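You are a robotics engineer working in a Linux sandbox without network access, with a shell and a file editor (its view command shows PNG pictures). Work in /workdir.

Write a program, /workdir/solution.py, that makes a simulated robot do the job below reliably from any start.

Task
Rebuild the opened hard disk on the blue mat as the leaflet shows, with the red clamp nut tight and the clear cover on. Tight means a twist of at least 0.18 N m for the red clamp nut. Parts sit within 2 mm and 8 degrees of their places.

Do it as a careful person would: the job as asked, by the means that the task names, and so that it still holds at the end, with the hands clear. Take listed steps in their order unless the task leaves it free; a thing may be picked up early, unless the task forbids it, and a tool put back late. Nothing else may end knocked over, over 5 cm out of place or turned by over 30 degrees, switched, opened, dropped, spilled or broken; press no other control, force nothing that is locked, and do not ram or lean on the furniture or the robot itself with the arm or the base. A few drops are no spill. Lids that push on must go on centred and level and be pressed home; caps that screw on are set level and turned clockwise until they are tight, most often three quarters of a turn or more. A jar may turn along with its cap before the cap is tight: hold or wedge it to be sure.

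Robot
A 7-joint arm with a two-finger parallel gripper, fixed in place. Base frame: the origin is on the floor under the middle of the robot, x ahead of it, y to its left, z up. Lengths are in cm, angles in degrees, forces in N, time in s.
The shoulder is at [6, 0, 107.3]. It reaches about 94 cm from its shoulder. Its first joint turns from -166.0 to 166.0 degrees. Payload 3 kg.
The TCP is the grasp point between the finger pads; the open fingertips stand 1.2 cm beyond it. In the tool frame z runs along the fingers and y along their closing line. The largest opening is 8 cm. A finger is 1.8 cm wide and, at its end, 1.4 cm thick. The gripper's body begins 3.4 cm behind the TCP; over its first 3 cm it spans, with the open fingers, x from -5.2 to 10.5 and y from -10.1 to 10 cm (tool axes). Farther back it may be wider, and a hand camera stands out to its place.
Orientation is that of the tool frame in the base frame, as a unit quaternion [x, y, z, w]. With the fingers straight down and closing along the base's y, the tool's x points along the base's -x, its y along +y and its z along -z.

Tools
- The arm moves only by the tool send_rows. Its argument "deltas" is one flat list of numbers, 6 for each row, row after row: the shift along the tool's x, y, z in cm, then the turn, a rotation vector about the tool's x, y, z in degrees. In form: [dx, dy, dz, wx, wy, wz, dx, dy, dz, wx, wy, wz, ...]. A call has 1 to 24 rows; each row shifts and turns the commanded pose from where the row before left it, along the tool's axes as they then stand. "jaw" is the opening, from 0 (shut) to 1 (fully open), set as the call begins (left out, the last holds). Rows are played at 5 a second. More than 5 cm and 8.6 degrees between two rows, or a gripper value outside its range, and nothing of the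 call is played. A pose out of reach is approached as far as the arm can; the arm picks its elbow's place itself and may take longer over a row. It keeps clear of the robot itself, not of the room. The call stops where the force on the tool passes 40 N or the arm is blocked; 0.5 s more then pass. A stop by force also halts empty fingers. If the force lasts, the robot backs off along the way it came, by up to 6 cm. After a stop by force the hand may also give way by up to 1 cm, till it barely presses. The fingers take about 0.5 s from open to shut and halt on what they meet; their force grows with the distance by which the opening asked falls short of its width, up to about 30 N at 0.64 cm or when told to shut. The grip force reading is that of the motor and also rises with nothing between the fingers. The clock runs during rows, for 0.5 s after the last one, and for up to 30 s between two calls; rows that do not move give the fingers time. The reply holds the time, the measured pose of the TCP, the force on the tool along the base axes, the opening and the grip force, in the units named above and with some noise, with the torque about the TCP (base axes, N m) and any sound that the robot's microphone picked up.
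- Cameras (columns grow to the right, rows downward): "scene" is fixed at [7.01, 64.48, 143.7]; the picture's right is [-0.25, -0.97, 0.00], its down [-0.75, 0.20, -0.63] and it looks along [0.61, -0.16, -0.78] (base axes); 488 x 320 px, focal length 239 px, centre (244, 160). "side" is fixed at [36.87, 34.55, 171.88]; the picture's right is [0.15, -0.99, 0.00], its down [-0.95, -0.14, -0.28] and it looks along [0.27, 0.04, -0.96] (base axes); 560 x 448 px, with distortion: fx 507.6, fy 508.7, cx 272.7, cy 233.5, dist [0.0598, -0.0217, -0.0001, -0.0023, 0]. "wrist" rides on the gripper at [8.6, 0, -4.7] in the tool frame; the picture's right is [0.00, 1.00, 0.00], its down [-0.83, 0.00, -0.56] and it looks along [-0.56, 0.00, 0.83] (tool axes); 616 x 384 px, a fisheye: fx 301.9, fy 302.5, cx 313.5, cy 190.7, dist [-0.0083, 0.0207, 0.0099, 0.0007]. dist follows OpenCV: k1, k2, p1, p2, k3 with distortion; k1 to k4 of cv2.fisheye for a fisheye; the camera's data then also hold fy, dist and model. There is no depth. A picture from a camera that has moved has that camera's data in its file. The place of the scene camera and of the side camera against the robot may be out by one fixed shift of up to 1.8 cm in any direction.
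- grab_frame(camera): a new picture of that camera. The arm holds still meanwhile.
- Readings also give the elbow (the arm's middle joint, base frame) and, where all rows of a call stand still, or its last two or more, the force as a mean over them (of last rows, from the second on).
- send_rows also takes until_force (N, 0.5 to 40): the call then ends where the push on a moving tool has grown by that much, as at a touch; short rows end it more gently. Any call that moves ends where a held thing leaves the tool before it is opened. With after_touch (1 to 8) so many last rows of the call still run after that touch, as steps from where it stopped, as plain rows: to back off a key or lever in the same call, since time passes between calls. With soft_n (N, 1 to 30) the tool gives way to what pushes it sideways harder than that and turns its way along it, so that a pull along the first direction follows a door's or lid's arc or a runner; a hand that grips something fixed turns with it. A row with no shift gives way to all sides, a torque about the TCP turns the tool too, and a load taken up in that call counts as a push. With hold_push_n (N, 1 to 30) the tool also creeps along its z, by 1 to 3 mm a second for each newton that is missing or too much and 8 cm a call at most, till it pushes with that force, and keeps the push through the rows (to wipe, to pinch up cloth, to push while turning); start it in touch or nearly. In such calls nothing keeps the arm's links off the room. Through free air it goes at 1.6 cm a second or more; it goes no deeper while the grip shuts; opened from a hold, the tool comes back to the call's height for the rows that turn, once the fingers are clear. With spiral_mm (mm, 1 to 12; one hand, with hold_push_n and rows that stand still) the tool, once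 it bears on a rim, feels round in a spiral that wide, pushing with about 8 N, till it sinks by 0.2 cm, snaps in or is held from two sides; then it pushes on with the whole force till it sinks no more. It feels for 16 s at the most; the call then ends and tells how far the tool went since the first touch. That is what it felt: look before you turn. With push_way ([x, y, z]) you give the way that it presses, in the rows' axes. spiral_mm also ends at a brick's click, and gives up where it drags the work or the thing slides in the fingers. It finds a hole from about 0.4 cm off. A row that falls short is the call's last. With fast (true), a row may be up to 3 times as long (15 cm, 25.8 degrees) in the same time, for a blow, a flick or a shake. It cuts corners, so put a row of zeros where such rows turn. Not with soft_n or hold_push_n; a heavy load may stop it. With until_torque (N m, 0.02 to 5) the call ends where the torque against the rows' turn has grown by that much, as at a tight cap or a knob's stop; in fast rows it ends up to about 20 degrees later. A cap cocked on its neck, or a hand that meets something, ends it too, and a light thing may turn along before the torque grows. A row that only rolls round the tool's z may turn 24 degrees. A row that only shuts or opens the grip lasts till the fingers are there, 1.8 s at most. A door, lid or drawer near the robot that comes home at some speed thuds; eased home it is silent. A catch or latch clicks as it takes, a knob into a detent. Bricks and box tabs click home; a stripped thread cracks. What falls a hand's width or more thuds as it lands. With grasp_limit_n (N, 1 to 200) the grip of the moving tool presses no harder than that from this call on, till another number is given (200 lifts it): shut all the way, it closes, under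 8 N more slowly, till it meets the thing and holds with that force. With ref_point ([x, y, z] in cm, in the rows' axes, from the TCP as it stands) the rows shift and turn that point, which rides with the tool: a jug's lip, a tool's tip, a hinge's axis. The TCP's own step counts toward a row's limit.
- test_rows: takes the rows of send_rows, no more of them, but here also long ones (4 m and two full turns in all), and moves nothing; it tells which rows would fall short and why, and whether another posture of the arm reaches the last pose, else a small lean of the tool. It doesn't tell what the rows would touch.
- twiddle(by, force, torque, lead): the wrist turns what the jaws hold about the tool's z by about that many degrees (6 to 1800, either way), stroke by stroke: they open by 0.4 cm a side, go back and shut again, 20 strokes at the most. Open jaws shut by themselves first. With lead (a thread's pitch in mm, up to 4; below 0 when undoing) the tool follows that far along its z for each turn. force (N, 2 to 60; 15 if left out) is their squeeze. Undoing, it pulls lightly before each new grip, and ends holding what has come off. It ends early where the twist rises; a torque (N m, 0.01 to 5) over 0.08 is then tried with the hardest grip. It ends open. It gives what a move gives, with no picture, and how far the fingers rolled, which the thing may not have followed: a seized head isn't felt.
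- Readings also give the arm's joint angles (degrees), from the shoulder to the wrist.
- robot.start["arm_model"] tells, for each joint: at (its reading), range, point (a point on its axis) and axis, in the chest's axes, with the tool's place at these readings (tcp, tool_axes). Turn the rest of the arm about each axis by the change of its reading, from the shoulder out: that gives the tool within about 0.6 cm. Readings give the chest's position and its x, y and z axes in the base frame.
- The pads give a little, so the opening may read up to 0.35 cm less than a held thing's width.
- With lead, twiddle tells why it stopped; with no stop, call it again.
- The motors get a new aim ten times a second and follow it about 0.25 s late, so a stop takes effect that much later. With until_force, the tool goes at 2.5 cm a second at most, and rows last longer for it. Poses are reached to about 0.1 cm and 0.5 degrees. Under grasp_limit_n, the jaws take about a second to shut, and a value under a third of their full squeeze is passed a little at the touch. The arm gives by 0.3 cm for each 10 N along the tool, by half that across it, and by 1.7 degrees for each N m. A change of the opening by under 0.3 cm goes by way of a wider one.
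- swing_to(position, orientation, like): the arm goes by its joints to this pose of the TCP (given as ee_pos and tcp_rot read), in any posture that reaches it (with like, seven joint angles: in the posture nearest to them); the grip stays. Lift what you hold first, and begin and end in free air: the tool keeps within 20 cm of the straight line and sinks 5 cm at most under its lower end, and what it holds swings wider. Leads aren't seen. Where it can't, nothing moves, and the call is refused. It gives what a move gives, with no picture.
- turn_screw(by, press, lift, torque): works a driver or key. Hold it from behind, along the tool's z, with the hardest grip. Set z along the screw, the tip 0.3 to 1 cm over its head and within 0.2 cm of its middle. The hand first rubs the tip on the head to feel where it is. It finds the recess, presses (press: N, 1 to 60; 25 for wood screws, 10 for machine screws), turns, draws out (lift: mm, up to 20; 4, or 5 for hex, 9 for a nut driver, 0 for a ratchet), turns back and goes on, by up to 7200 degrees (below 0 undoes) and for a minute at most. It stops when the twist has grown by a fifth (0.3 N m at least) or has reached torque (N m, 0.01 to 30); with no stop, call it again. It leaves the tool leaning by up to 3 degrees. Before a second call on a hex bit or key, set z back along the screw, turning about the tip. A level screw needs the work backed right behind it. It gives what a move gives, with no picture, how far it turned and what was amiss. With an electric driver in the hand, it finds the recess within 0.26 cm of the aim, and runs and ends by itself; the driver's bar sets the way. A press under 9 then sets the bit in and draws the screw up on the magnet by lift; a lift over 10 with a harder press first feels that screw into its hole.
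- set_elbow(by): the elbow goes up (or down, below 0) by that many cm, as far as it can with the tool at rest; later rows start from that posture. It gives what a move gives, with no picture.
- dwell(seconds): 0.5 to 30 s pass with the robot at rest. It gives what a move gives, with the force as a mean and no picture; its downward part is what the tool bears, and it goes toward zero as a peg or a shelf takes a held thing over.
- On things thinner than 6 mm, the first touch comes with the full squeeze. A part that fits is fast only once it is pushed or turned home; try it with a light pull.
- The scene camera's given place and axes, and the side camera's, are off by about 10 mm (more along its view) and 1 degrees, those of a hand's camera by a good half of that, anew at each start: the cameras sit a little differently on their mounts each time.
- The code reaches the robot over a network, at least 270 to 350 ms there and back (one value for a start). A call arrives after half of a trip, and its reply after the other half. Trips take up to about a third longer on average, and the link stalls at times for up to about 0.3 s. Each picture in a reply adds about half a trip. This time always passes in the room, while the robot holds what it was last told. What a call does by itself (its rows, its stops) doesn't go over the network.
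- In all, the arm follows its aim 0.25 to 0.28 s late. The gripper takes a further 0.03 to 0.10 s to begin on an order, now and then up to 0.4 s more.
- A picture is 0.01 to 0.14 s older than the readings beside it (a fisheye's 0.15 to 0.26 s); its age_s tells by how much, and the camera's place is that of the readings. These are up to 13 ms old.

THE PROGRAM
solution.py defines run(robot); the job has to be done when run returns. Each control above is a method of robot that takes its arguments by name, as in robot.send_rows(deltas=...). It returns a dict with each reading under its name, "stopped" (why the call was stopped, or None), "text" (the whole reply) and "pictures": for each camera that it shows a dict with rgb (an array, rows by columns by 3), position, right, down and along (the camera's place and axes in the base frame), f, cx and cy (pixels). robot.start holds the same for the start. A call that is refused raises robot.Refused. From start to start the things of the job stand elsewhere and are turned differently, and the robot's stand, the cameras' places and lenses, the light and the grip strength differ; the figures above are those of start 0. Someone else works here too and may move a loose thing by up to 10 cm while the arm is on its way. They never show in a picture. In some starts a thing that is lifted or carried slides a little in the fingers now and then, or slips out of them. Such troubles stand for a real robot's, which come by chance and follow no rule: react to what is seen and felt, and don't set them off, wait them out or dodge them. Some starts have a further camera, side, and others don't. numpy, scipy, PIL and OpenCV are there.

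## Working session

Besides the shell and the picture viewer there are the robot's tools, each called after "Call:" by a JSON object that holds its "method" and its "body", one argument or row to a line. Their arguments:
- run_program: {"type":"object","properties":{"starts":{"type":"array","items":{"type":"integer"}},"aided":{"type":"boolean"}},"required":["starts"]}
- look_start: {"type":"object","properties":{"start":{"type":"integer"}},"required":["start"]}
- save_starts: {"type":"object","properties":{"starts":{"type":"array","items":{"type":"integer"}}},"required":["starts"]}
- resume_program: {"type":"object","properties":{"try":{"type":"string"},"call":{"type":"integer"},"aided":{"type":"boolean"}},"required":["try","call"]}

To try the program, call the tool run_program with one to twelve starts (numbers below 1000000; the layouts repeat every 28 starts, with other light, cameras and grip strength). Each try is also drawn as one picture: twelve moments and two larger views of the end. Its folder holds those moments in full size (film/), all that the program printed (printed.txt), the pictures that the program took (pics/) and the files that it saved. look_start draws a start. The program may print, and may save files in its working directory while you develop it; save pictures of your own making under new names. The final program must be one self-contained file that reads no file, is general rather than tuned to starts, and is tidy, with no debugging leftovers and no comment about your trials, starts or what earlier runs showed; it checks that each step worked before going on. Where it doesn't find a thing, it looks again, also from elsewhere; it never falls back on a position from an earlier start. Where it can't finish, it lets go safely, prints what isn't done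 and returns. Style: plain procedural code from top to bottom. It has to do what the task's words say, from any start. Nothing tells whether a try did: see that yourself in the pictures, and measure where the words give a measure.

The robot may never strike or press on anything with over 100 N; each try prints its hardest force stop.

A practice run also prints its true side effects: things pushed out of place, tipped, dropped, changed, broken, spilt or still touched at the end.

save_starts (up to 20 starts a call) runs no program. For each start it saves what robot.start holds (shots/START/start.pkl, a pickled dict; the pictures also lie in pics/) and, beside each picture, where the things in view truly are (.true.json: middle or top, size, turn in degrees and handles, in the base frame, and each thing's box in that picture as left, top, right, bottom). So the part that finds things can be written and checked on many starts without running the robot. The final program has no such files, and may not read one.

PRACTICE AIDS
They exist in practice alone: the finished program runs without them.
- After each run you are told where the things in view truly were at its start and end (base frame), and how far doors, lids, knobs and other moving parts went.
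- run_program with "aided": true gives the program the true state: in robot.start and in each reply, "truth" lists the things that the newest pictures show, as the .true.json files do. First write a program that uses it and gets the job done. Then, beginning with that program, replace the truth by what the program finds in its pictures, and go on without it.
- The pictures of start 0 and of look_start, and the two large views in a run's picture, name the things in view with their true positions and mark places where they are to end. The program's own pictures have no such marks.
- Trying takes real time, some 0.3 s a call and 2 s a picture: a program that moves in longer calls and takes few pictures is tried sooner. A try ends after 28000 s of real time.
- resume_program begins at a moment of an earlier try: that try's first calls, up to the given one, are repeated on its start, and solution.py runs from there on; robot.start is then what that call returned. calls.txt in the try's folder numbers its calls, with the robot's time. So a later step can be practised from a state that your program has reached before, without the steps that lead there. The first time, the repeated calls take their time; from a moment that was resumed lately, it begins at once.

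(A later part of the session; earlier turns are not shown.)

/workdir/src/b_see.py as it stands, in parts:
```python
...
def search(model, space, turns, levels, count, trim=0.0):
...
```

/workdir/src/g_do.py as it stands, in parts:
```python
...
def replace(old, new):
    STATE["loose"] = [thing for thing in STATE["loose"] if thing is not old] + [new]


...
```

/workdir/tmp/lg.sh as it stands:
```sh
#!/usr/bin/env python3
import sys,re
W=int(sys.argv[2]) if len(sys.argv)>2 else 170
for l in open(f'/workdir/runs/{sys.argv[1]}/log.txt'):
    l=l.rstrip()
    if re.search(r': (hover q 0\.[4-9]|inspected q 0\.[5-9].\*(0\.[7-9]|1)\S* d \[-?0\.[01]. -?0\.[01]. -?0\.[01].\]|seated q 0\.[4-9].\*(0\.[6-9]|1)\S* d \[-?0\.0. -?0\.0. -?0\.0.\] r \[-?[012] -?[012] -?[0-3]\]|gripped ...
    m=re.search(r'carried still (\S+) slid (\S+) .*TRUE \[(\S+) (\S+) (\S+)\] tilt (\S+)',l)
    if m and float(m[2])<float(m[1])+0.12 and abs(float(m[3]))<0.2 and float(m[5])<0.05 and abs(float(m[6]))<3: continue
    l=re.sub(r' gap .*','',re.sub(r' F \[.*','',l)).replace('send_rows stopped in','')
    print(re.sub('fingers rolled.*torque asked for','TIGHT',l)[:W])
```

Call:
{"method": "run_program", "body": {
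  "starts": [185,186,187,188,190,192,193,195],
  "aided": true
}}

```text
start 185: the program ran to its end; ended at 1678 s after 742 calls; force stops 1, the hardest at 40 N; side effects: none; picture: runs/025_start185/film.png
truly, at the start (base frame, cm): platter middle [42.0, 60.5, 77.3], turned -46.0 degrees; spacer ring middle [44.7, 49.2, 77.2], turned -36.0 degrees; platter middle [35.2, 53.9, 77.3], turned -46.0 degrees; spacer ring middle [41.2, 44.5, 77.2], turned -36.0 degrees; platter middle [28.3, 47.3, 77.3], turned -46.0 degrees; orange head ramp middle [65.1, 30.0, 75.9], turned 146.0 degrees; silver magnet yoke middle [57.4, 21.0, 77.1], turned -52.0 degrees; head stack middle [44.8, 22.7, 75.9], turned -153.0 degrees; blue magnet yoke middle [60.0, 17.7, 76.9], turned -52.0 degrees; white air filter middle [62.6, 45.5, 76.0], turned 29.0 degrees; clear service cover middle [79.6, 23.6, 77.3], turned 81.0 degrees; red clamp nut middle [37.7, 39.7, 77.4], turned -36.0 degrees; parts board middle [61.0, 16.4, 76.4], turned -52.0 degrees; brass chip shield middle [79.3, 0.6, 76.9], turned -45.0 degrees; green bridge board middle [82.9, 4.1, 77.0], turned -45.0 degrees
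truly, at the end (base frame, cm): platter middle [52.2, 39.9, 77.8], turned 160.0 degrees; spacer ring middle [52.3, 40.0, 77.6], turned -90.0 degrees; platter middle [52.3, 40.0, 77.3], turned -106.0 degrees; spacer ring middle [52.3, 40.0, 77.0], turned -108.0 degrees; platter middle [52.3, 40.0, 76.8], turned -65.0 degrees; orange head ramp middle [50.4, 36.4, 77.0], turned -17.0 degrees; silver magnet yoke middle [57.0, 34.4, 76.8], turned -17.0 degrees; head stack middle [54.2, 35.2, 77.3], turned -17.0 degrees; blue magnet yoke middle [56.9, 34.4, 77.4], turned -17.0 degrees; white air filter middle [59.4, 37.2, 77.1], turned -45.0 degrees; clear service cover middle [54.1, 37.8, 79.0], turned 135.0 degrees; red clamp nut middle [52.3, 40.0, 78.3], turned -151.0 degrees; ring board middle [41.0, 44.7, 76.2], turned -36.0 degrees; parts board middle [61.0, 16.4, 76.4], turned -52.0 degrees; platter board middle [35.2, 53.9, 76.4], turned -46.0 degrees; leaflet middle [68.9, 64.0, 88.3], turned -46.0 degrees
All parts are fitted, the nut is tight and the cover is on.
real 2871 clock 1678.0

start 186: the program ran to its end; ended at 690 s after 305 calls; force stops 0; side effects: none; picture: runs/025_start186/film.png
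truly, at the start (base frame, cm): platter middle [47.5, 65.5, 77.3], turned -44.0 degrees; spacer ring middle [55.8, 57.1, 77.2], turned -50.0 degrees; platter middle [41.0, 58.6, 77.3], turned -44.0 degrees; spacer ring middle [51.3, 53.3, 77.2], turned -50.0 degrees; platter middle [34.4, 51.7, 77.3], turned -44.0 degrees; orange head ramp middle [48.6, 28.6, 75.9], turned -139.0 degrees; silver magnet yoke middle [61.9, 25.3, 77.1], turned -55.0 degrees; head stack middle [84.1, 42.6, 75.9], turned 124.0 degrees; blue magnet yoke middle [64.3, 21.8, 76.9], turned -55.0 degrees; white air filter middle [47.9, 35.3, 76.0], turned -123.0 degrees; clear service cover middle [74.5, 33.7, 77.3], turned -150.0 degrees; red clamp nut middle [46.8, 49.5, 77.4], turned -50.0 degrees; parts board middle [65.2, 20.5, 76.4], turned -55.0 degrees
truly, at the end (base frame, cm): platter middle [59.3, 47.0, 77.8], turned 116.0 degrees; spacer ring middle [59.4, 47.0, 77.6], turned 115.0 degrees; platter middle [59.3, 47.0, 77.3], turned -54.0 degrees; spacer ring middle [59.3, 47.0, 77.0], turned -59.0 degrees; platter middle [59.3, 47.0, 76.8], turned -52.0 degrees; orange head ramp middle [57.4, 43.5, 77.0], turned -18.0 degrees; silver magnet yoke middle [64.0, 41.5, 76.8], turned -17.0 degrees; head stack middle [84.1, 42.6, 75.9], turned 124.0 degrees; blue magnet yoke middle [64.3, 21.8, 76.9], turned -55.0 degrees; white air filter middle [47.9, 35.3, 76.0], turned -123.0 degrees; clear service cover middle [74.5, 33.7, 77.3], turned -150.0 degrees; red clamp nut middle [59.3, 47.0, 78.3], turned -101.0 degrees; parts board middle [65.2, 20.5, 76.4], turned -55.0 degrees; leaflet middle [72.0, 74.5, 88.3], turned -41.0 degrees; ring board middle [51.3, 53.3, 76.2], turned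 -50.0 degrees; small bare drive middle [94.9, 16.1, 77.0], turned -45.0 degrees
Not fitted: head stack, blue yoke, white filter, clear cover
real 1343 clock 690.2

start 187: the program ran to its end; ended at 1347 s after 612 calls; force stops 0; side effects: none; picture: runs/025_start187/film.png
truly, at the start (base frame, cm): platter middle [41.5, 53.1, 77.3], turned -47.0 degrees; spacer ring middle [42.7, 41.6, 77.2], turned -45.0 degrees; platter middle [34.6, 46.6, 77.3], turned -47.0 degrees; spacer ring middle [38.5, 37.4, 77.2], turned -45.0 degrees; platter middle [27.7, 40.1, 77.3], turned -47.0 degrees; orange head ramp middle [54.9, 53.6, 75.9], turned 164.0 degrees; silver magnet yoke middle [62.1, 16.3, 77.1], turned -38.0 degrees; head stack middle [54.1, 8.8, 75.9], turned -80.0 degrees; blue magnet yoke middle [65.5, 13.7, 76.9], turned -38.0 degrees; white air filter middle [68.1, 24.4, 76.0], turned 90.0 degrees; clear service cover middle [82.0, 17.9, 77.3], turned 148.0 degrees; red clamp nut middle [34.3, 33.3, 77.4], turned -45.0 degrees; purple cache battery middle [19.4, 53.4, 77.3], turned -57.0 degrees; black fan middle [13.8, 59.0, 78.2], turned -35.0 degrees; platter board middle [34.6, 46.6, 76.4], turned -47.0 degrees; orange boot stick middle [27.1, 62.6, 78.2], turned -45.0 degrees
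truly, at the end (base frame, cm): platter middle [55.8, 36.4, 77.8], turned 9.0 degrees; spacer ring middle [55.8, 36.4, 77.6], turned -96.0 degrees; platter middle [55.8, 36.4, 77.3], turned -58.0 degrees; spacer ring middle [55.8, 36.4, 77.0], turned -63.0 degrees; platter middle [55.8, 36.4, 76.8], turned -55.0 degrees; orange head ramp middle [53.9, 32.9, 77.0], turned -17.0 degrees; silver magnet yoke middle [60.5, 30.8, 76.8], turned -17.0 degrees; head stack middle [57.7, 31.7, 77.3], turned -17.0 degrees; blue magnet yoke middle [60.5, 30.8, 77.4], turned -17.0 degrees; white air filter middle [62.9, 33.6, 77.1], turned 135.0 degrees; clear service cover middle [57.7, 34.3, 79.0], turned 135.0 degrees; red clamp nut middle [55.8, 36.4, 78.3], turned -73.0 degrees; ring board middle [38.5, 37.4, 76.2], turned -45.0 degrees; parts board middle [66.7, 12.8, 76.4], turned -38.0 degrees; leaflet middle [76.4, 58.6, 88.3], turned -43.0 degrees; platter board middle [34.6, 46.6, 76.4], turned -47.0 degrees
All parts are fitted, the nut is tight and the cover is on.
real 2516 clock 1346.8

start 188: the program ran to its end; ended at 1355 s after 566 calls; force stops 0; side effects: none; picture: runs/025_start188/film.png
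truly, at the start (base frame, cm): platter middle [51.6, 62.9, 77.3], turned -45.0 degrees; spacer ring middle [62.1, 57.8, 77.2], turned -43.0 degrees; platter middle [44.9, 56.2, 77.3], turned -45.0 degrees; spacer ring middle [58.0, 53.5, 77.2], turned -43.0 degrees; platter middle [38.2, 49.5, 77.3], turned -45.0 degrees; orange head ramp middle [49.8, 40.5, 75.9], turned 146.0 degrees; silver magnet yoke middle [66.4, 22.9, 77.1], turned -45.0 degrees; head stack middle [63.7, 14.5, 75.9], turned -103.0 degrees; blue magnet yoke middle [69.4, 19.9, 76.9], turned -45.0 degrees; white air filter middle [61.4, 31.2, 76.0], turned 15.0 degrees; clear service cover middle [82.1, 28.3, 77.3], turned -9.0 degrees; red clamp nut middle [54.0, 49.2, 77.4], turned -43.0 degrees; platter board middle [44.9, 56.2, 76.4], turned -45.0 degrees; ring board middle [58.0, 53.5, 76.2], turned -43.0 degrees; purple cache battery middle [26.5, 60.5, 77.3], turned -57.0 degrees; orange boot stick middle [34.2, 69.7, 78.2], turned -45.0 degrees
truly, at the end (base frame, cm): platter middle [62.8, 43.5, 77.8], turned -47.0 degrees; spacer ring middle [62.9, 43.5, 77.6], turned -20.0 degrees; platter middle [62.9, 43.5, 77.3], turned -45.0 degrees; spacer ring middle [62.9, 43.5, 77.0], turned -52.0 degrees; platter middle [62.9, 43.5, 76.8], turned -86.0 degrees; orange head ramp middle [60.9, 39.9, 77.0], turned -17.0 degrees; silver magnet yoke middle [67.5, 37.9, 76.8], turned 163.0 degrees; head stack middle [64.8, 38.8, 77.3], turned -17.0 degrees; blue magnet yoke middle [67.6, 37.9, 77.4], turned -17.0 degrees; white air filter middle [75.8, 43.8, 75.9], turned 58.0 degrees; clear service cover middle [82.1, 28.3, 77.3], turned -9.0 degrees; red clamp nut middle [62.9, 43.5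, 78.3], turned -108.0 degrees; ring board middle [58.0, 53.5, 76.2], turned -43.0 degrees; leaflet middle [87.6, 64.3, 88.3], turned -48.0 degrees; parts board middle [70.5, 18.8, 76.4], turned -45.0 degrees; platter board middle [44.9, 56.2, 76.4], turned -45.0 degrees
Not fitted: white filter, clear cover
real 2753 clock 1355.0

start 190: the program ran to its end; ended at 1282 s after 572 calls; force stops 0; side effects: none; picture: runs/025_start190/film.png
truly, at the start (base frame, cm): platter middle [44.6, 70.0, 77.3], turned -46.0 degrees; spacer ring middle [45.5, 53.6, 77.2], turned -61.0 degrees; platter middle [37.8, 63.4, 77.3], turned -46.0 degrees; spacer ring middle [40.4, 50.7, 77.2], turned -61.0 degrees; platter middle [31.0, 56.8, 77.3], turned -46.0 degrees; orange head ramp middle [54.9, 64.9, 75.9], turned -119.0 degrees; silver magnet yoke middle [59.4, 27.5, 77.1], turned -47.0 degrees; head stack middle [61.3, 13.5, 75.9], turned 118.0 degrees; blue magnet yoke middle [62.3, 24.4, 76.9], turned -47.0 degrees; white air filter middle [48.8, 40.2, 76.0], turned 98.0 degrees; clear service cover middle [77.0, 32.4, 77.3], turned -136.0 degrees; red clamp nut middle [35.3, 47.8, 77.4], turned -61.0 degrees; purple cache battery middle [19.4, 67.5, 77.3], turned -57.0 degrees; black fan middle [13.8, 73.2, 78.2], turned -35.0 degrees; ring board middle [40.4, 50.7, 76.2], turned -61.0 degrees
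truly, at the end (base frame, cm): platter middle [55.8, 50.6, 77.8], turned -31.0 degrees; spacer ring middle [55.8, 50.6, 77.6], turned -150.0 degrees; platter middle [55.8, 50.5, 77.3], turned -156.0 degrees; spacer ring middle [55.8, 50.5, 77.0], turned -72.0 degrees; platter middle [55.8, 50.5, 76.8], turned -63.0 degrees; orange head ramp middle [53.9, 47.0, 77.0], turned -17.0 degrees; silver magnet yoke middle [60.5, 45.0, 76.8], turned -17.0 degrees; head stack middle [57.7, 45.8, 77.3], turned -17.0 degrees; blue magnet yoke middle [60.5, 45.0, 77.4], turned -17.0 degrees; white air filter middle [62.9, 47.8, 77.1], turned 135.0 degrees; clear service cover middle [57.6, 48.5, 79.0], turned 135.0 degrees; red clamp nut middle [55.8, 50.6, 78.3], turned -145.0 degrees; ring board middle [40.4, 50.7, 76.2], turned -61.0 degrees; platter board middle [37.8, 63.4, 76.4], turned -46.0 degrees; parts board middle [63.3, 23.2, 76.4], turned -47.0 degrees; leaflet middle [80.8, 68.9, 88.3], turned -38.0 degrees
All parts are fitted, the nut is tight and the cover is on.
real 2508 clock 1281.8

start 192: the program ran to its end; ended at 1470 s after 649 calls; force stops 0; side effects: none; picture: runs/025_start192/film.png
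truly, at the start (base frame, cm): platter middle [48.8, 54.4, 77.3], turned -42.0 degrees; spacer ring middle [50.6, 40.9, 77.2], turned -40.0 degrees; platter middle [42.4, 47.4, 77.3], turned -42.0 degrees; spacer ring middle [46.8, 36.4, 77.2], turned -40.0 degrees; platter middle [36.0, 40.4, 77.3], turned -42.0 degrees; orange head ramp middle [57.6, 6.8, 75.9], turned 69.0 degrees; silver magnet yoke middle [65.2, 12.1, 77.1], turned -48.0 degrees; head stack middle [59.2, 16.6, 75.9], turned -92.0 degrees; blue magnet yoke middle [68.0, 9.0, 76.9], turned -48.0 degrees; white air filter middle [72.3, 19.5, 76.0], turned -91.0 degrees; clear service cover middle [89.7, 25.7, 77.3], turned 54.0 degrees; red clamp nut middle [43.0, 31.9, 77.4], turned -40.0 degrees; parts board middle [69.0, 7.8, 76.4], turned -48.0 degrees
truly, at the end (base frame, cm): platter middle [59.3, 32.9, 77.8], turned 11.0 degrees; spacer ring middle [59.3, 32.9, 77.6], turned -54.0 degrees; platter middle [59.3, 32.9, 77.3], turned -43.0 degrees; spacer ring middle [59.3, 32.9, 77.0], turned -115.0 degrees; platter middle [59.3, 32.9, 76.8], turned -93.0 degrees; orange head ramp middle [57.5, 29.3, 77.0], turned -17.0 degrees; silver magnet yoke middle [64.0, 27.3, 76.8], turned -17.0 degrees; head stack middle [61.2, 28.1, 77.3], turned -16.0 degrees; blue magnet yoke middle [64.0, 27.3, 77.4], turned 163.0 degrees; white air filter middle [66.5, 30.1, 77.1], turned 135.0 degrees; clear service cover middle [61.2, 30.7, 79.0], turned -45.0 degrees; red clamp nut middle [59.3, 32.9, 78.3], turned -141.0 degrees; ring board middle [46.8, 36.3, 76.2], turned -40.0 degrees; parts board middle [69.0, 7.8, 76.4], turned -48.0 degrees; platter board middle [42.4, 47.4, 76.4], turned -42.0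 degrees; leaflet middle [78.4, 57.2, 88.3], turned -52.0 degrees
All parts are fitted, the nut is tight and the cover is on.
real 2595 clock 1469.9

start 193: the program ran to its end; ended at 1191 s after 491 calls; force stops 0; side effects: none; picture: runs/025_start193/film.png
truly, at the start (base frame, cm): platter middle [56.9, 61.2, 77.3], turned -45.0 degrees; spacer ring middle [61.1, 49.4, 77.2], turned -46.0 degrees; platter middle [50.2, 54.4, 77.3], turned -45.0 degrees; spacer ring middle [56.8, 45.4, 77.2], turned -46.0 degrees; platter middle [43.5, 47.7, 77.3], turned -45.0 degrees; orange head ramp middle [56.1, 24.4, 75.9], turned -133.0 degrees; silver magnet yoke middle [65.4, 21.0, 77.1], turned -42.0 degrees; head stack middle [88.9, 14.2, 75.9], turned -166.0 degrees; blue magnet yoke middle [68.6, 18.2, 76.9], turned -42.0 degrees; white air filter middle [80.6, 11.3, 76.0], turned -119.0 degrees; clear service cover middle [82.9, 28.1, 77.3], turned -154.0 degrees; red clamp nut middle [52.6, 41.3, 77.4], turned -46.0 degrees; parts board middle [69.8, 17.2, 76.4], turned -42.0 degrees
truly, at the end (base frame, cm): platter middle [66.4, 40.0, 77.8], turned -180.0 degrees; spacer ring middle [66.4, 39.9, 77.6], turned 120.0 degrees; platter middle [66.4, 39.9, 77.3], turned -47.0 degrees; spacer ring middle [66.4, 40.0, 77.0], turned -109.0 degrees; platter middle [66.4, 39.9, 76.8], turned -45.0 degrees; orange head ramp middle [64.5, 36.4, 77.0], turned -16.0 degrees; silver magnet yoke middle [71.1, 34.4, 76.8], turned -17.0 degrees; head stack middle [86.1, 18.5, 75.9], turned 155.0 degrees; blue magnet yoke middle [68.6, 18.2, 76.9], turned -42.0 degrees; white air filter middle [80.6, 11.3, 76.0], turned -119.0 degrees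; clear service cover middle [82.9, 28.1, 77.3], turned -154.0 degrees; red clamp nut middle [66.4, 40.0, 78.3], turned -125.0 degrees; ring board middle [56.8, 45.4, 76.2], turned -46.0 degrees; parts board middle [69.8, 17.2, 76.4], turned -42.0 degrees; platter board middle [50.2, 54.4, 76.4], turned -45.0 degrees
Not fitted: head stack, blue yoke, white filter, clear cover
real 2351 clock 1190.7

start 195: the program ran to its end; ended at 1284 s after 597 calls; force stops 0; side effects: none; picture: runs/025_start195/film.png
truly, at the start (base frame, cm): platter middle [51.6, 64.4, 77.3], turned -45.0 degrees; spacer ring middle [54.2, 54.0, 77.2], turned -47.0 degrees; platter middle [44.8, 57.7, 77.3], turned -45.0 degrees; spacer ring middle [49.9, 50.0, 77.2], turned -47.0 degrees; platter middle [38.1, 51.0, 77.3], turned -45.0 degrees; orange head ramp middle [51.0, 25.5, 75.9], turned -41.0 degrees; silver magnet yoke middle [58.3, 31.5, 77.1], turned -41.0 degrees; head stack middle [84.9, 13.5, 75.9], turned 149.0 degrees; blue magnet yoke middle [61.5, 28.7, 76.9], turned -41.0 degrees; white air filter middle [60.5, 19.3, 76.0], turned -25.0 degrees; clear service cover middle [82.6, 31.1, 77.3], turned 70.0 degrees; red clamp nut middle [45.6, 46.0, 77.4], turned -47.0 degrees
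truly, at the end (base frame, cm): platter middle [62.9, 43.5, 77.8], turned -177.0 degrees; spacer ring middle [62.9, 43.5, 77.6], turned 131.0 degrees; platter middle [62.9, 43.5, 77.3], turned -49.0 degrees; spacer ring middle [62.8, 43.5, 77.0], turned -64.0 degrees; platter middle [62.8, 43.5, 76.8], turned -53.0 degrees; orange head ramp middle [61.0, 40.0, 77.0], turned -17.0 degrees; silver magnet yoke middle [67.6, 37.9, 76.8], turned -17.0 degrees; head stack middle [64.8, 38.8, 77.3], turned -17.0 degrees; blue magnet yoke middle [67.5, 37.9, 77.4], turned -17.0 degrees; white air filter middle [70.0, 40.7, 77.1], turned -46.0 degrees; clear service cover middle [64.7, 41.3, 79.0], turned 135.0 degrees; red clamp nut middle [62.9, 43.5, 78.3], turned -1.0 degrees; parts board middle [62.7, 27.7, 76.4], turned -41.0 degrees; ring board middle [49.9, 50.0, 76.2], turned -47.0 degrees; platter board middle [44.8, 57.7, 76.4], turned -45.0 degrees; leaflet middle [87.2, 63.5, 88.3], turned -43.0 degrees
All parts are fitted, the nut is tight and the cover is on.
real 2234 clock 1284.1
```

```bash
cd /workdir; python3 - <<'E'
s=open('tmp/lg.sh').read()
s=s.replace(r"|lowered \[-?0\.[01]. -?0\.[01]. -?0\.[01].\]|",r"|lowered \[.*\] -?0\.[01]. |short .*|(seated|inspected) q 0\.[3-9].\*(0\.[6-9]|1)\S* d \[-?0\.0. -?0\.0. -?0\.0.\] r \[-?[012] -?[012] -?[0-3]\]|")
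s=s.replace("    l=re.sub(r' gap","    if l.startswith('   #') and 'FORCE' in l: continue\n    l=re.sub(r' gap")
s=s.replace("W=int","W=int").replace("print(re.sub(","print(re.sub(")
s=s.replace("if re.search(r': (hover","if 'twiddle' in l and 'rose to' in l or ': lost' in l and '--' not in sys.argv or re.search(r': (hover")
open('tmp/lg.sh','w').write(s)
E
for s in 186 193 188; do echo "== $s"; tmp/lg.sh 025_start$s 130; done
```

```text
== 186
266 #123 p43 platter: DROPPED row 1/11
275 #129 p46 platter: inspected q 0.74*1.00 d [-1.08 -0.20 1.48] r [-0 0 -0]
344 #165 p56 spacer r: DROPPED row 4/7
354 #171 p59 spacer r: inspected q 0.78*1.00 TRUE [-0.0 -0.1 0.1] z 77.2 tilt 5/6 d [1.63 -0.72 1.29] r [-4 -5 1]
587 #254 p83 red clam: seated q 0.81*0.99 d [-0.02 0.01 -0.35] r [0 -0 0]
620 #270 p88 silver y: DROPPED row 1/9
632 #276 p91 silver y: inspected q 0.87*0.89 d [0.56 -0.61 0.90] r [0 0 0]
685 #304 p99 head sta: no plan
== 193
116 #45 p18 orange r: DROPPED row 11/17
127 #51 p21 orange r: inspected q 0.07*0.21 TRUE [1.2 1.6 -1.8] z 75.9 tilt 0/0 d [-0.24 1.08 1.33] r [0 0 -172]
162 #69 p30 orange r: searched 12
208 #87 p36 orange r: carried still 0.83 slid 0.83 n 43 [0.00 0.00 -0.01] TRUE [-0.02 -0.06 -0.07] tilt 4
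319 #144 p51 spacer r: DROPPED row 4/7
329 #150 p54 spacer r: inspected q 0.84*1.00 d [-0.38 0.68 0.26] r [0 0 -0]
329 #150 p54 spacer r: plan space MOVE 2.2(0.1 1.6 0.5) w2.9 L0.00 lean 0/0 tilt 0
451 #218 p75 spacer r: searched 12
619 #288 p99 platter: DROPPED row 10/12
629 #294 p102 platter: inspected q 0.21*0.94 TRUE [-1.1 -2.3 1.0] z 77.8 tilt 23/0 d [1.72 0.02 1.10] r [0 -0 0]
660 #312 p111 platter: searched 12
690 #318 p114 platter: inspected q 0.86*1.00 TRUE [-0.0 0.1 0.2] z 77.8 tilt 23/22 d [0.01 -0.00 0.02] r [-0 0 0]
890 #384 p129 red clam: seated q 0.83*1.00 d [0.02 -0.02 -0.32] r [0 -0 0]
944 #411 p137 silver y: seated q 0.75*0.82 d [-0.04 0.01 -0.11] r [0 -0 -0]
979 #428 p142 head sta: DROPPED row 6/22
989 #434 p145 head sta: inspected q 0.15*0.14 TRUE [-1.4 1.7 -1.1] z 75.9 tilt 90/0 d [-0.89 0.85 0.69] r [-0 0 -12]
1027 #453 p154 head sta: searched 11
1090 #471 p163 head sta: searched 11
1158 #490 p172 head sta: searched 11
== 188
121 #46 p18 orange r: DROPPED row 9/22
130 #52 p21 orange r: inspected q 0.01*0.00 TRUE [5.7 1.0 0.1] z 75.9 tilt 0/0 d [-0.19 -1.75 -0.50] r [0 -0 -17]
161 #70 p30 orange r: searched 12
207 #87 p36 orange r: carried still 0.44 slid 0.50 n 18 [0.00 0.01 -0.04] TRUE [0.04 0.08 -0.12] tilt 4
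215 #92 p36 orange r: lowered [-0.02 -0.02 -0.43] 0.21
267 #121 p43 platter: DROPPED row 2/13
276 #127 p46 platter: inspected q 0.85*1.00 TRUE [0.0 0.1 0.1] z 76.6 tilt 24/24 d [0.35 -0.33 0.83] r [14 19 -1]
310 #144 p49 platter: lowered [-0.03 0.02 -0.62] 1.73
351 #166 p57 spacer r: carried still 0.04 slid 0.80 n 35 [-0.00 0.00 -0.16] TRUE [-0.12 0.02 0.03] tilt -0
359 #171 p57 spacer r: lowered [0.02 0.01 -0.52] 1.29
551 #277 p90 red clam: DROPPED row 6/7
560 #283 p93 red clam: inspected q 0.02*0.00 TRUE [6.2 -1.7 3.1] z 78.6 tilt 0/0 d [0.21 -1.83 -0.50] r [-0 0 -0]
590 #301 p102 red clam: searched 12
758 #313 p104 red clam: twiddle [0.03 -0.03 -0.09] fingers rolled: 760.0 strokes: 10
778 #319 p106 red clam: seated q 0.83*0.99 d [0.01 -0.02 -0.25] r [-0 -0 -0]
812 #335 p111 silver y: DROPPED row 6/9
822 #341 p114 silver y: inspected q 0.29*0.94 TRUE [-0.0 -0.2 0.8] z 76.8 tilt 29/180 d [0.66 1.13 0.88] r [-177 -31 0]
856 #359 p123 silver y: searched 11
921 #378 p132 silver y: searched 12
963 #384 p135 silver y: inspected q 0.34*0.61 TRUE [43.5 -15.8 0.0] z 76.8 tilt 29/114 d [-1.45 0.81 -0.50] r [156 1 -1]
996 #402 p144 silver y: searched 12
1037 #408 p147 silver y: inspected q 0.76*0.93 TRUE [-0.0 0.1 0.1] z 76.8 tilt 29/29 d [-0.01 0.02 -0.02] r [-0 -0 -0]
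1037 #408 p147 silver y: plan silve MOVE 5.0(3.0 1.9 0.0) w2.0 L0.00 lean 28/0 tilt 0
1103 #442 p156 silver y: lowered [0.08 0.00 -0.24] 1.33
1104 #443 p156 silver y: lowered [0.00 0.02 0.00] 1.33
1112 #449 p156 silver y: lowered [-0.02 0.00 -0.19] 1.33
1114 #450 p156 silver y: lowered [0.02 0.02 0.00] 1.33
1256 #526 p179 white fi: DROPPED row 8/10
1266 #532 p182 white fi: inspected q 0.10*0.15 TRUE [10.8 6.4 -1.4] z 75.9 tilt 90/90 d [-0.73 -0.00 1.70] r [-89 -16 16]
1298 #550 p191 white fi: searched 12
1328 #556 p194 white fi: inspected q 0.74*1.00 TRUE [-0.0 0.0 0.1] z 75.9 tilt 90/90 d [-1.55 -0.39 -0.03] r [-180 0 2]
1347 #565 p198 white fi: all round q 0.76*1.00 TRUE [-0.0 0.0 0.1] z 75.9 tilt 90/90 d [-0.00 -0.02 -0.01] r [-0 1 -0]
1347 #565 p198 white fi: no plan
```

```bash
cd /workdir; for s in 185 187 190 192 195; do echo "== $s"; tmp/lg.sh 025_start$s 120 | grep -v -E "red clam: seated|searched 12"; done
```

```text
== 185
114 #44 p18 orange r: DROPPED row 6/22
126 #50 p21 orange r: inspected q 0.16*0.33 TRUE [1.1 -0.1 -1.4] z 75.9 tilt 90/90 d [0.14 1.01 1.63] r [-115 22 115]
200 #74 p33 orange r: inspected q 0.81*1.00 TRUE [-0.0 0.1 0.1] z 75.9 tilt 90/90 d [-0.03 0.00 -0.01] r [-1 -0 0]
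218 #82 p37 orange r: all round q 0.76*0.98 TRUE [-0.0 0.1 0.1] z 75.9 tilt 90/90 d [-0.01 -0.00 -0.01] r [-1 -0 0]
218 #82 p37 orange r: plan orang MOVE -14.0(3.8 0.8 3.7) w1.0 L0.45 lean 15/54 tilt 20
228 #87 p38 orange r: missed 
241 #95 p41 orange r: inspected q 0.79*0.99 TRUE [0.0 0.1 0.1] z 75.9 tilt 90/90 d [-0.07 -0.57 0.00] r [-0 -0 -0]
260 #104 p45 orange r: all round q 0.76*0.96 TRUE [0.0 0.1 0.1] z 75.9 tilt 90/90 d [-0.06 -0.56 0.00] r [0 -0 0]
260 #104 p45 orange r: plan orang MOVE -11.7(3.8 3.0 3.7) w1.0 L0.45 lean 15/54 tilt 19
272 #110 p46 orange r: missed 
285 #118 p49 orange r: inspected q 0.82*0.99 TRUE [0.0 0.1 0.1] z 75.9 tilt 90/90 d [0.14 -0.07 0.00] r [2 0 -0]
305 #127 p53 orange r: all round q 0.80*0.97 TRUE [0.0 0.1 0.1] z 75.9 tilt 90/90 d [0.13 -0.08 0.00] r [2 0 -0]
305 #127 p53 orange r: plan orang MOVE -9.5(3.7 4.4 3.6) w1.0 L0.45 lean 15/49 tilt 25
350 #151 p59 orange r: inspected q 0.97*1.00 d [0.00 0.00 -0.31] r [-1 26 -2]
444 #196 p72 platter: seated q 0.43*0.86 TRUE [-0.0 -0.1 0.7] z 77.5 tilt 15/4 d [-0.04 0.10 0.08] r [2 4 0]
450 #198 p73 platter: inspected q 0.42*0.91 TRUE [0.1 0.1 -0.1] z 77.5 tilt 15/10 d [-0.02 -0.04 0.94] r [-2 10 -0]
462 #200 p74 platter: hover q 0.37*0.98 TRUE [0.1 0.0 -0.1] z 77.5 tilt 15/10 d [-0.01 0.01 0.00] r [-0 -0 0]
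473 #204 p74 platter: missed 
486 #212 p77 platter: inspected q 0.37*1.00 TRUE [0.0 0.3 -1.1] z 76.8 tilt 0/22 d [0.15 -0.08 0.23] r [-18 -15 -4]
517 #214 p78 platter: hover q 0.25*0.73 TRUE [0.0 0.4 -1.1] z 76.8 tilt 0/22 d [0.03 -0.04 0.00] r [-0 0 -0]
522 #217 p78 platter: missed 
536 #225 p81 platter: inspected q 0.39*0.98 TRUE [-0.2 0.3 -1.1] z 76.8 tilt 0/23 d [0.09 0.12 0.07] r [4 -10 -4]
564 #227 p82 platter: hover q 0.22*0.93 TRUE [-0.1 0.4 -1.1] z 76.8 tilt 0/23 d [0.04 -0.05 -0.00] r [-0 0 -0]
   #231  row 1: the force on the tool passed its limit at 40 N (the readings are from after the stop) at [52.7, 39.45, 7
571 #231 p82 platter: missed 
587 #239 p85 platter: inspected q 0.80*0.99 d [-0.21 0.02 -1.29] r [16 17 -0] stops so far: 1, the hardest at 40 N
619 #255 p90 spacer r: DROPPED row 3/11 stops so far: 1, the hardest at 40 N
629 #261 p93 spacer r: inspected q 0.07*0.18 TRUE [2.0 -0.9 -0.3] z 75.9 tilt 20/0 d [-0.08 0.19 0.36] r [0 0 0] stops s
681 #285 p105 spacer r: inspected q 0.86*1.00 TRUE [-0.0 0.1 0.1] z 75.9 tilt 20/20 d [-0.00 -0.00 -0.01] r [1 -1 1] sto
681 #285 p105 spacer r: plan space MOVE 4.5(2.8 0.5 1.3) w2.9 L0.15 lean 10/9 tilt 0 stops so far: 1, the hardest at 40 
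696 #290 p106 spacer r: missed 
712 #298 p109 spacer r: inspected q 0.86*1.00 TRUE [-0.0 0.1 0.0] z 75.7 tilt 13/14 d [0.48 1.62 -0.15] r [-5 -5 -1] sto
712 #298 p109 spacer r: plan space MOVE 4.3(0.9 2.2 1.1) w2.9 L0.15 lean 9/4 tilt 0 stops so far: 1, the hardest at 40 N
738 #308 p113 spacer r: inspected q 0.83*1.00 TRUE [-0.0 0.1 0.0] z 75.7 tilt 13/13 d [-0.01 0.00 -0.02] r [-0 -1 0] sto
738 #308 p113 spacer r: plan space MOVE 6.3(1.1 5.2 0.0) w2.9 L0.00 lean 13/0 tilt 0 stops so far: 1, the hardest at 40 
813 #347 p122 spacer r: lowered [-0.05 0.01 -0.49] 1.39
872 #377 p131 platter: lowered [-0.01 -0.03 -0.59] 0.80
897 #390 p136 spacer r: inspected q 0.82*1.00 d [-0.30 0.00 0.00] r [0 -0 0] stops so far: 1, the hardest at 40 N
969 #427 p147 platter: DROPPED row 12/14 stops so far: 1, the hardest at 40 N
979 #433 p150 platter: inspected q 0.25*0.75 TRUE [1.0 -3.8 1.9] z 78.2 tilt 26/0 d [0.90 0.79 0.59] r [-0 0 0] stops so
1041 #457 p162 platter: inspected q 0.87*0.97 TRUE [-0.0 0.1 0.0] z 78.2 tilt 26/26 d [0.01 0.00 0.03] r [-0 -0 -0] stop
1308 #557 p190 head sta: DROPPED row 11/20 stops so far: 1, the hardest at 40 N
1320 #563 p193 head sta: inspected q 0.12*0.05 TRUE [-0.5 3.2 -1.5] z 75.9 tilt 0/180 d [0.58 0.90 2.43] r [178 -24 0] s
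1379 #588 p205 head sta: plan head  MOVE 2.6(0.5 2.2 0.0) w1.6 L0.00 lean 0/0 tilt 0 stops so far: 1, the hardest at 40 
1476 #641 p221 blue yok: DROPPED row 8/9 stops so far: 1, the hardest at 40 N
1487 #647 p224 blue yok: inspected q 0.30*0.32 TRUE [-0.1 5.6 1.4] z 77.4 tilt 0/180 d [-1.06 -0.42 0.66] r [-179 -20 0]
1576 #687 p240 white fi: DROPPED row 8/22 stops so far: 1, the hardest at 40 N
1588 #693 p243 white fi: inspected q 0.93*1.00 d [-1.23 -1.12 -0.50] r [-0 -0 -36] stops so far: 1, the hardest at 40 N
1650 #727 p254 clear co: carried still 0.02 slid 0.40 n 36 [0.00 -0.00 -0.40] TRUE [-0.04 0.05 0.28] tilt -0
== 187
96 #34 p16 orange r: inspected q 0.54*0.88 TRUE [-0.2 -0.3 0.2] z 75.9 tilt 0/90 d [-0.37 -0.86 -0.23] r [-133 -20 -111]
112 #42 p20 orange r: all round q 0.45*0.86 TRUE [-0.2 -0.3 0.2] z 75.9 tilt 0/90 d [-0.36 -0.86 -0.25] r [-132 -20 -112
183 #68 p32 orange r: plan orang MOVE 0.2(0.1 0.1 0.0) w1.4 L0.00 lean 0/0 tilt 0
244 #101 p40 orange r: DROPPED row 13/22
255 #107 p43 orange r: inspected q 0.02*0.00 TRUE [1.1 2.7 -1.7] z 75.9 tilt 0/0 d [-0.24 1.60 1.19] r [0 -0 162]
534 #242 p90 spacer r: DROPPED row 2/8
543 #248 p93 spacer r: inspected q 0.03*0.07 TRUE [-1.2 -2.9 -1.1] z 75.9 tilt 21/0 d [1.67 0.14 1.15] r [0 0 -0]
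595 #272 p105 spacer r: inspected q 0.88*1.00 TRUE [-0.1 0.0 0.0] z 75.9 tilt 21/21 d [-0.01 0.00 -0.02] r [-0 1 0]
713 #338 p124 red clam: DROPPED row 6/11
722 #344 p127 red clam: inspected q 0.90*1.00 TRUE [-0.1 0.0 -0.0] z 76.0 tilt 19/20 d [-0.72 -0.88 -0.00] r [13 -15 0]
881 #367 p132 red clam: twiddle [0.07 0.01 -0.12] fingers rolled: 452.0 strokes: 8
939 #389 p139 silver y: DROPPED row 3/8
948 #395 p142 silver y: inspected q 0.85*0.88 TRUE [-0.1 0.0 0.1] z 76.4 tilt 4/4 d [-0.18 -0.63 0.18] r [4 -1 13]
1018 #434 p152 head sta: DROPPED row 3/12
1028 #440 p155 head sta: inspected q 0.78*0.87 d [0.70 -0.95 -0.50] r [0 0 12]
1096 #474 p165 blue yok: DROPPED row 5/10
1106 #480 p168 blue yok: inspected q 0.84*1.00 TRUE [-0.1 -0.1 -0.1] z 75.8 tilt 13/13 d [0.36 -0.47 0.01] r [-1 13 8]
1106 #480 p168 blue yok: plan blue  MOVE 2.1(1.2 0.9 0.0) w4.6 L0.00 lean 13/0 tilt 0
1111 #482 p169 blue yok: hover q 0.36*0.98 TRUE [-0.1 -0.1 -0.1] z 75.8 tilt 13/13 d [-0.03 -0.02 0.00] r [-0 -0 0]
1116 #485 p169 blue yok: missed 
1129 #493 p172 blue yok: inspected q 0.88*1.00 TRUE [-0.1 -0.1 -0.1] z 75.8 tilt 13/13 d [-0.01 -0.01 0.01] r [1 0 -0]
1129 #493 p172 blue yok: plan blue  MOVE 5.1(1.2 3.9 0.0) w4.6 L0.00 lean 13/0 tilt 0
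1136 #495 p173 blue yok: hover q 0.38*1.00 TRUE [-0.2 -0.0 -0.1] z 75.8 tilt 13/13 d [0.05 0.01 -0.00] r [0 -0 0]
1140 #498 p173 blue yok: missed 
1154 #506 p176 blue yok: inspected q 0.79*1.00 TRUE [-0.2 -0.0 -0.2] z 75.8 tilt 13/13 d [0.04 0.01 0.01] r [-1 0 -0]
1154 #506 p176 blue yok: plan blue  MOVE 6.5(1.2 5.3 0.0) w4.6 L0.00 lean 13/0 tilt 0
1164 #511 p177 blue yok: missed 
1177 #519 p180 blue yok: inspected q 0.84*1.00 TRUE [-0.1 -0.1 -0.1] z 75.8 tilt 13/13 d [-0.05 -0.00 -0.03] r [2 -0 0]
1177 #519 p180 blue yok: plan blue  MOVE 6.7(4.7 2.0 0.1) w2.0 L0.00 lean 3/10 tilt 0
1184 #521 p181 blue yok: hover q 0.29*1.00 TRUE [-0.1 -0.0 -0.1] z 75.8 tilt 13/13 d [0.03 -0.03 -0.00] r [-0 0 0]
1338 #609 p207 clear co: seated q 0.48*0.99 TRUE [-0.1 0.1 0.0] z 79.0 tilt 0/3 d [0.15 -0.11 0.02] r [3 2 1]
== 190
336 #149 p55 platter: DROPPED row 4/11
346 #155 p58 platter: inspected q 0.89*0.99 TRUE [0.1 -0.0 0.1] z 75.6 tilt 5/5 d [-1.25 -0.05 -0.21] r [3 4 -0]
414 #190 p68 spacer r: DROPPED row 4/7
427 #197 p71 spacer r: inspected q 0.85*1.00 TRUE [0.1 -0.0 0.1] z 77.2 tilt 4/4 d [1.49 0.78 1.30] r [-3 -2 -1]
698 #296 p100 silver y: DROPPED row 1/10
708 #302 p103 silver y: inspected q 0.82*0.89 d [0.35 -0.48 0.88] r [-0 -0 -0]
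772 #337 p113 head sta: DROPPED row 2/22
783 #343 p116 head sta: inspected q 0.86*1.00 d [-0.76 0.63 -0.50] r [0 -0 8]
908 #407 p134 white fi: DROPPED row 2/9
918 #413 p137 white fi: inspected q 0.77*1.00 d [-0.61 -0.46 -0.50] r [0 -0 8]
990 #452 p147 clear co: DROPPED row 13/14
1002 #458 p150 clear co: inspected q 0.17*0.72 TRUE [-4.3 2.6 -0.1] z 79.4 tilt 5/0 d [-1.36 0.09 1.74] r [-0 -0 1]
1035 #476 p159 clear co: searched 11
1098 #495 p168 clear co: searched 11
1196 #520 p180 clear co: inspected q 0.36*0.80 TRUE [0.1 0.1 0.1] z 79.4 tilt 5/0 d [0.06 -0.33 -0.05] r [5 1 -0]
1202 #522 p181 clear co: hover q 0.27*1.00 TRUE [0.1 0.1 0.1] z 79.4 tilt 5/0 d [-0.05 0.02 0.00] r [-0 0 0]
1213 #530 p183 clear co: carried still 0.73 slid 0.73 n 20 [-0.00 0.00 -0.00] TRUE [-0.07 -0.12 -0.05] tilt 4
1219 #533 p183 clear co: lowered [-0.04 0.12 -0.41] 0.80
1221 #534 p183 clear co: lowered [0.01 0.08 -0.06] 0.74
1223 #535 p183 clear co: lowered [0.05 0.07 -0.04] 0.70
1224 #536 p183 clear co: lowered [-0.05 0.06 -0.09] 0.61
1226 #537 p183 clear co: lowered [0.03 0.11 -0.09] 0.52
1233 #543 p183 clear co: lowered [0.09 0.02 0.00] 0.79
1235 #544 p183 clear co: lowered [0.02 0.11 -0.11] 0.68
1237 #545 p183 clear co: lowered [0.04 0.07 -0.04] 0.64
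1239 #546 p183 clear co: lowered [0.02 0.07 -0.04] 0.60
1241 #547 p183 clear co: lowered [0.02 0.04 -0.04] 0.56
1248 #553 p183 clear co: lowered [0.05 0.02 -0.17] 0.59
1250 #554 p183 clear co: lowered [0.00 0.01 -0.03] 0.56
1252 #555 p183 clear co: lowered [0.04 0.05 -0.15] 0.41
1254 #556 p183 clear co: lowered [-0.01 0.00 0.00] 0.41
== 192
120 #44 p18 orange r: DROPPED row 10/13
130 #50 p21 orange r: inspected q 0.20*0.39 TRUE [-0.4 1.1 -1.3] z 76.7 tilt 0/90 d [-0.04 0.53 2.36] r [-12 89 12]
283 #114 p43 platter: DROPPED row 8/12
296 #120 p46 platter: inspected q 0.19*0.90 TRUE [-2.3 1.2 -1.3] z 76.5 tilt 11/0 d [0.31 -1.10 2.12] r [0 0 0]
360 #145 p58 platter: inspected q 0.89*0.92 TRUE [0.0 0.0 0.1] z 76.5 tilt 11/11 d [0.00 -0.00 -0.00] r [0 0 0]
383 #154 p61 platter: carried still 0.39 slid 0.50 n 56 [-0.01 -0.00 0.06] TRUE [-0.11 0.04 -0.25] tilt 4
412 #168 p66 spacer r: inspected q 0.71*0.93 TRUE [0.0 0.1 -0.0] z 76.9 tilt 44/44 d [-0.60 -0.21 -0.17] r [-19 -39 -2]
640 #286 p101 red clam: DROPPED row 1/9
650 #292 p104 red clam: inspected q 0.91*0.97 d [-0.62 -0.89 1.26] r [-0 0 -0]
848 #345 p116 silver y: DROPPED row 5/9
859 #351 p119 silver y: inspected q 0.81*0.86 TRUE [-0.1 0.1 0.0] z 76.2 tilt 22/23 d [1.04 0.57 0.06] r [22 3 -10]
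892 #368 p124 silver y: seated q 0.81*0.80 d [-0.02 0.02 -0.11] r [-0 0 0]
1026 #433 p145 white fi: DROPPED row 4/8
1036 #439 p148 white fi: inspected q 0.15*0.42 TRUE [3.5 -0.5 -1.8] z 76.0 tilt 180/180 d [-0.47 -1.27 2.93] r [177 -30 
1090 #463 p160 white fi: inspected q 0.77*1.00 TRUE [0.0 0.0 0.0] z 76.0 tilt 180/180 d [-0.01 0.00 -0.00] r [-0 0 0]
1108 #471 p164 white fi: all round q 0.67*1.00 TRUE [0.0 0.0 0.0] z 76.0 tilt 180/180 d [-0.01 -0.01 0.00] r [-0 0 0]
1108 #471 p164 white fi: plan white MOVE -15.3(1.9 0.5 1.0) w1.4 L0.00 lean 9/59 tilt 110
1150 #492 p170 white fi: inspected q 0.88*1.00 TRUE [0.0 0.0 0.0] z 76.5 tilt 90/90 d [-0.55 0.01 -0.47] r [-1 20 0]
1167 #500 p174 white fi: all round q 0.85*1.00 TRUE [0.0 0.0 0.0] z 76.5 tilt 90/90 d [-0.55 0.01 -0.47] r [-0 20 0]
1167 #500 p174 white fi: plan white MOVE -14.8(2.8 0.8 1.8) w1.4 L0.15 lean 15/55 tilt 19
1207 #521 p180 white fi: inspected q 0.94*1.00 d [-0.06 0.09 -0.44] r [-0 20 -1]
   #529  row 10: the held thing left the tool at [64.02, 28.84, 82.45]
1234 #535 p185 white fi: inspected q 0.39*0.42 TRUE [-3.6 -0.7 0.5] z 76.0 tilt 0/90 d [0.79 -1.56 -0.19] r [90 -9 -9]
1361 #595 p207 clear co: DROPPED row 1/19
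1372 #601 p210 clear co: inspected q 0.46*1.00 d [-0.38 0.17 -0.50] r [0 0 2]
1419 #625 p215 clear co: seated q 0.35*0.96 TRUE [-0.0 -0.0 0.3] z 79.0 tilt 0/0 d [-0.05 0.10 -0.23] r [0 0 -0]
1426 #627 p216 clear co: inspected q 0.27*0.97 d [0.02 0.07 -0.10] r [0 0 -1]
== 195
121 #45 p18 orange r: DROPPED row 3/10
133 #51 p21 orange r: inspected q 0.86*1.00 d [-0.22 -0.89 -0.48] r [-0 0 5]
353 #170 p56 spacer r: DROPPED row 1/8
362 #176 p59 spacer r: inspected q 0.76*0.93 TRUE [0.0 -0.0 0.0] z 77.2 tilt 5/5 d [-0.51 -0.00 1.36] r [5 0 -0]
477 #239 p77 red clam: DROPPED row 2/9
487 #245 p80 red clam: inspected q 0.05*0.00 TRUE [-3.6 -3.9 0.4] z 75.6 tilt 180/0 d [0.08 -1.87 -0.84] r [0 0 0]
536 #269 p92 red clam: inspected q 0.94*1.00 TRUE [0.0 -0.1 0.1] z 75.6 tilt 180/0 d [0.03 -0.00 0.01] r [0 0 -0]
554 #279 p95 red clam: carried still 0.88 slid 0.89 n 41 [0.00 0.00 -0.01] TRUE [0.00 0.03 -0.10] tilt 178
717 #318 p104 silver y: DROPPED row 1/7
727 #324 p107 silver y: inspected q 0.85*0.85 d [0.11 -0.39 0.88] r [-0 -0 0]
804 #364 p117 head sta: DROPPED row 9/22
813 #370 p120 head sta: inspected q 0.14*0.29 TRUE [0.3 1.0 -1.4] z 75.9 tilt 0/180 d [-1.66 0.02 2.22] r [-178 -25 4]
954 #431 p142 blue yok: DROPPED row 5/7
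965 #437 p145 blue yok: inspected q 0.24*0.15 TRUE [0.7 2.3 0.8] z 77.5 tilt 36/0 d [-0.15 1.53 0.75] r [0 0 -10]
1030 #461 p157 blue yok: inspected q 0.82*1.00 TRUE [-0.0 -0.1 0.1] z 77.5 tilt 36/35 d [-0.01 -0.05 0.15] r [-10 -0 -0]
1030 #461 p157 blue yok: plan blue  MOVE 4.3(2.9 1.0 0.4) w4.6 L0.00 lean 25/10 tilt 0
1050 #470 p158 blue yok: missed 
1063 #478 p161 blue yok: inspected q 0.80*0.98 TRUE [-0.0 -0.1 0.1] z 77.5 tilt 36/35 d [0.03 0.01 0.00] r [-0 0 0]
1063 #478 p161 blue yok: plan blue  MOVE 7.5(3.7 3.4 0.4) w4.6 L0.00 lean 21/15 tilt 0
1080 #486 p162 blue yok: missed 
1094 #494 p165 blue yok: inspected q 0.83*0.98 TRUE [-0.0 -0.1 0.1] z 77.5 tilt 36/35 d [-0.01 -0.01 0.02] r [-0 0 -0]
1094 #494 p165 blue yok: plan blue  MOVE 10.5(3.5 5.7 1.3) w4.6 L0.15 lean 18/20 tilt 0
```

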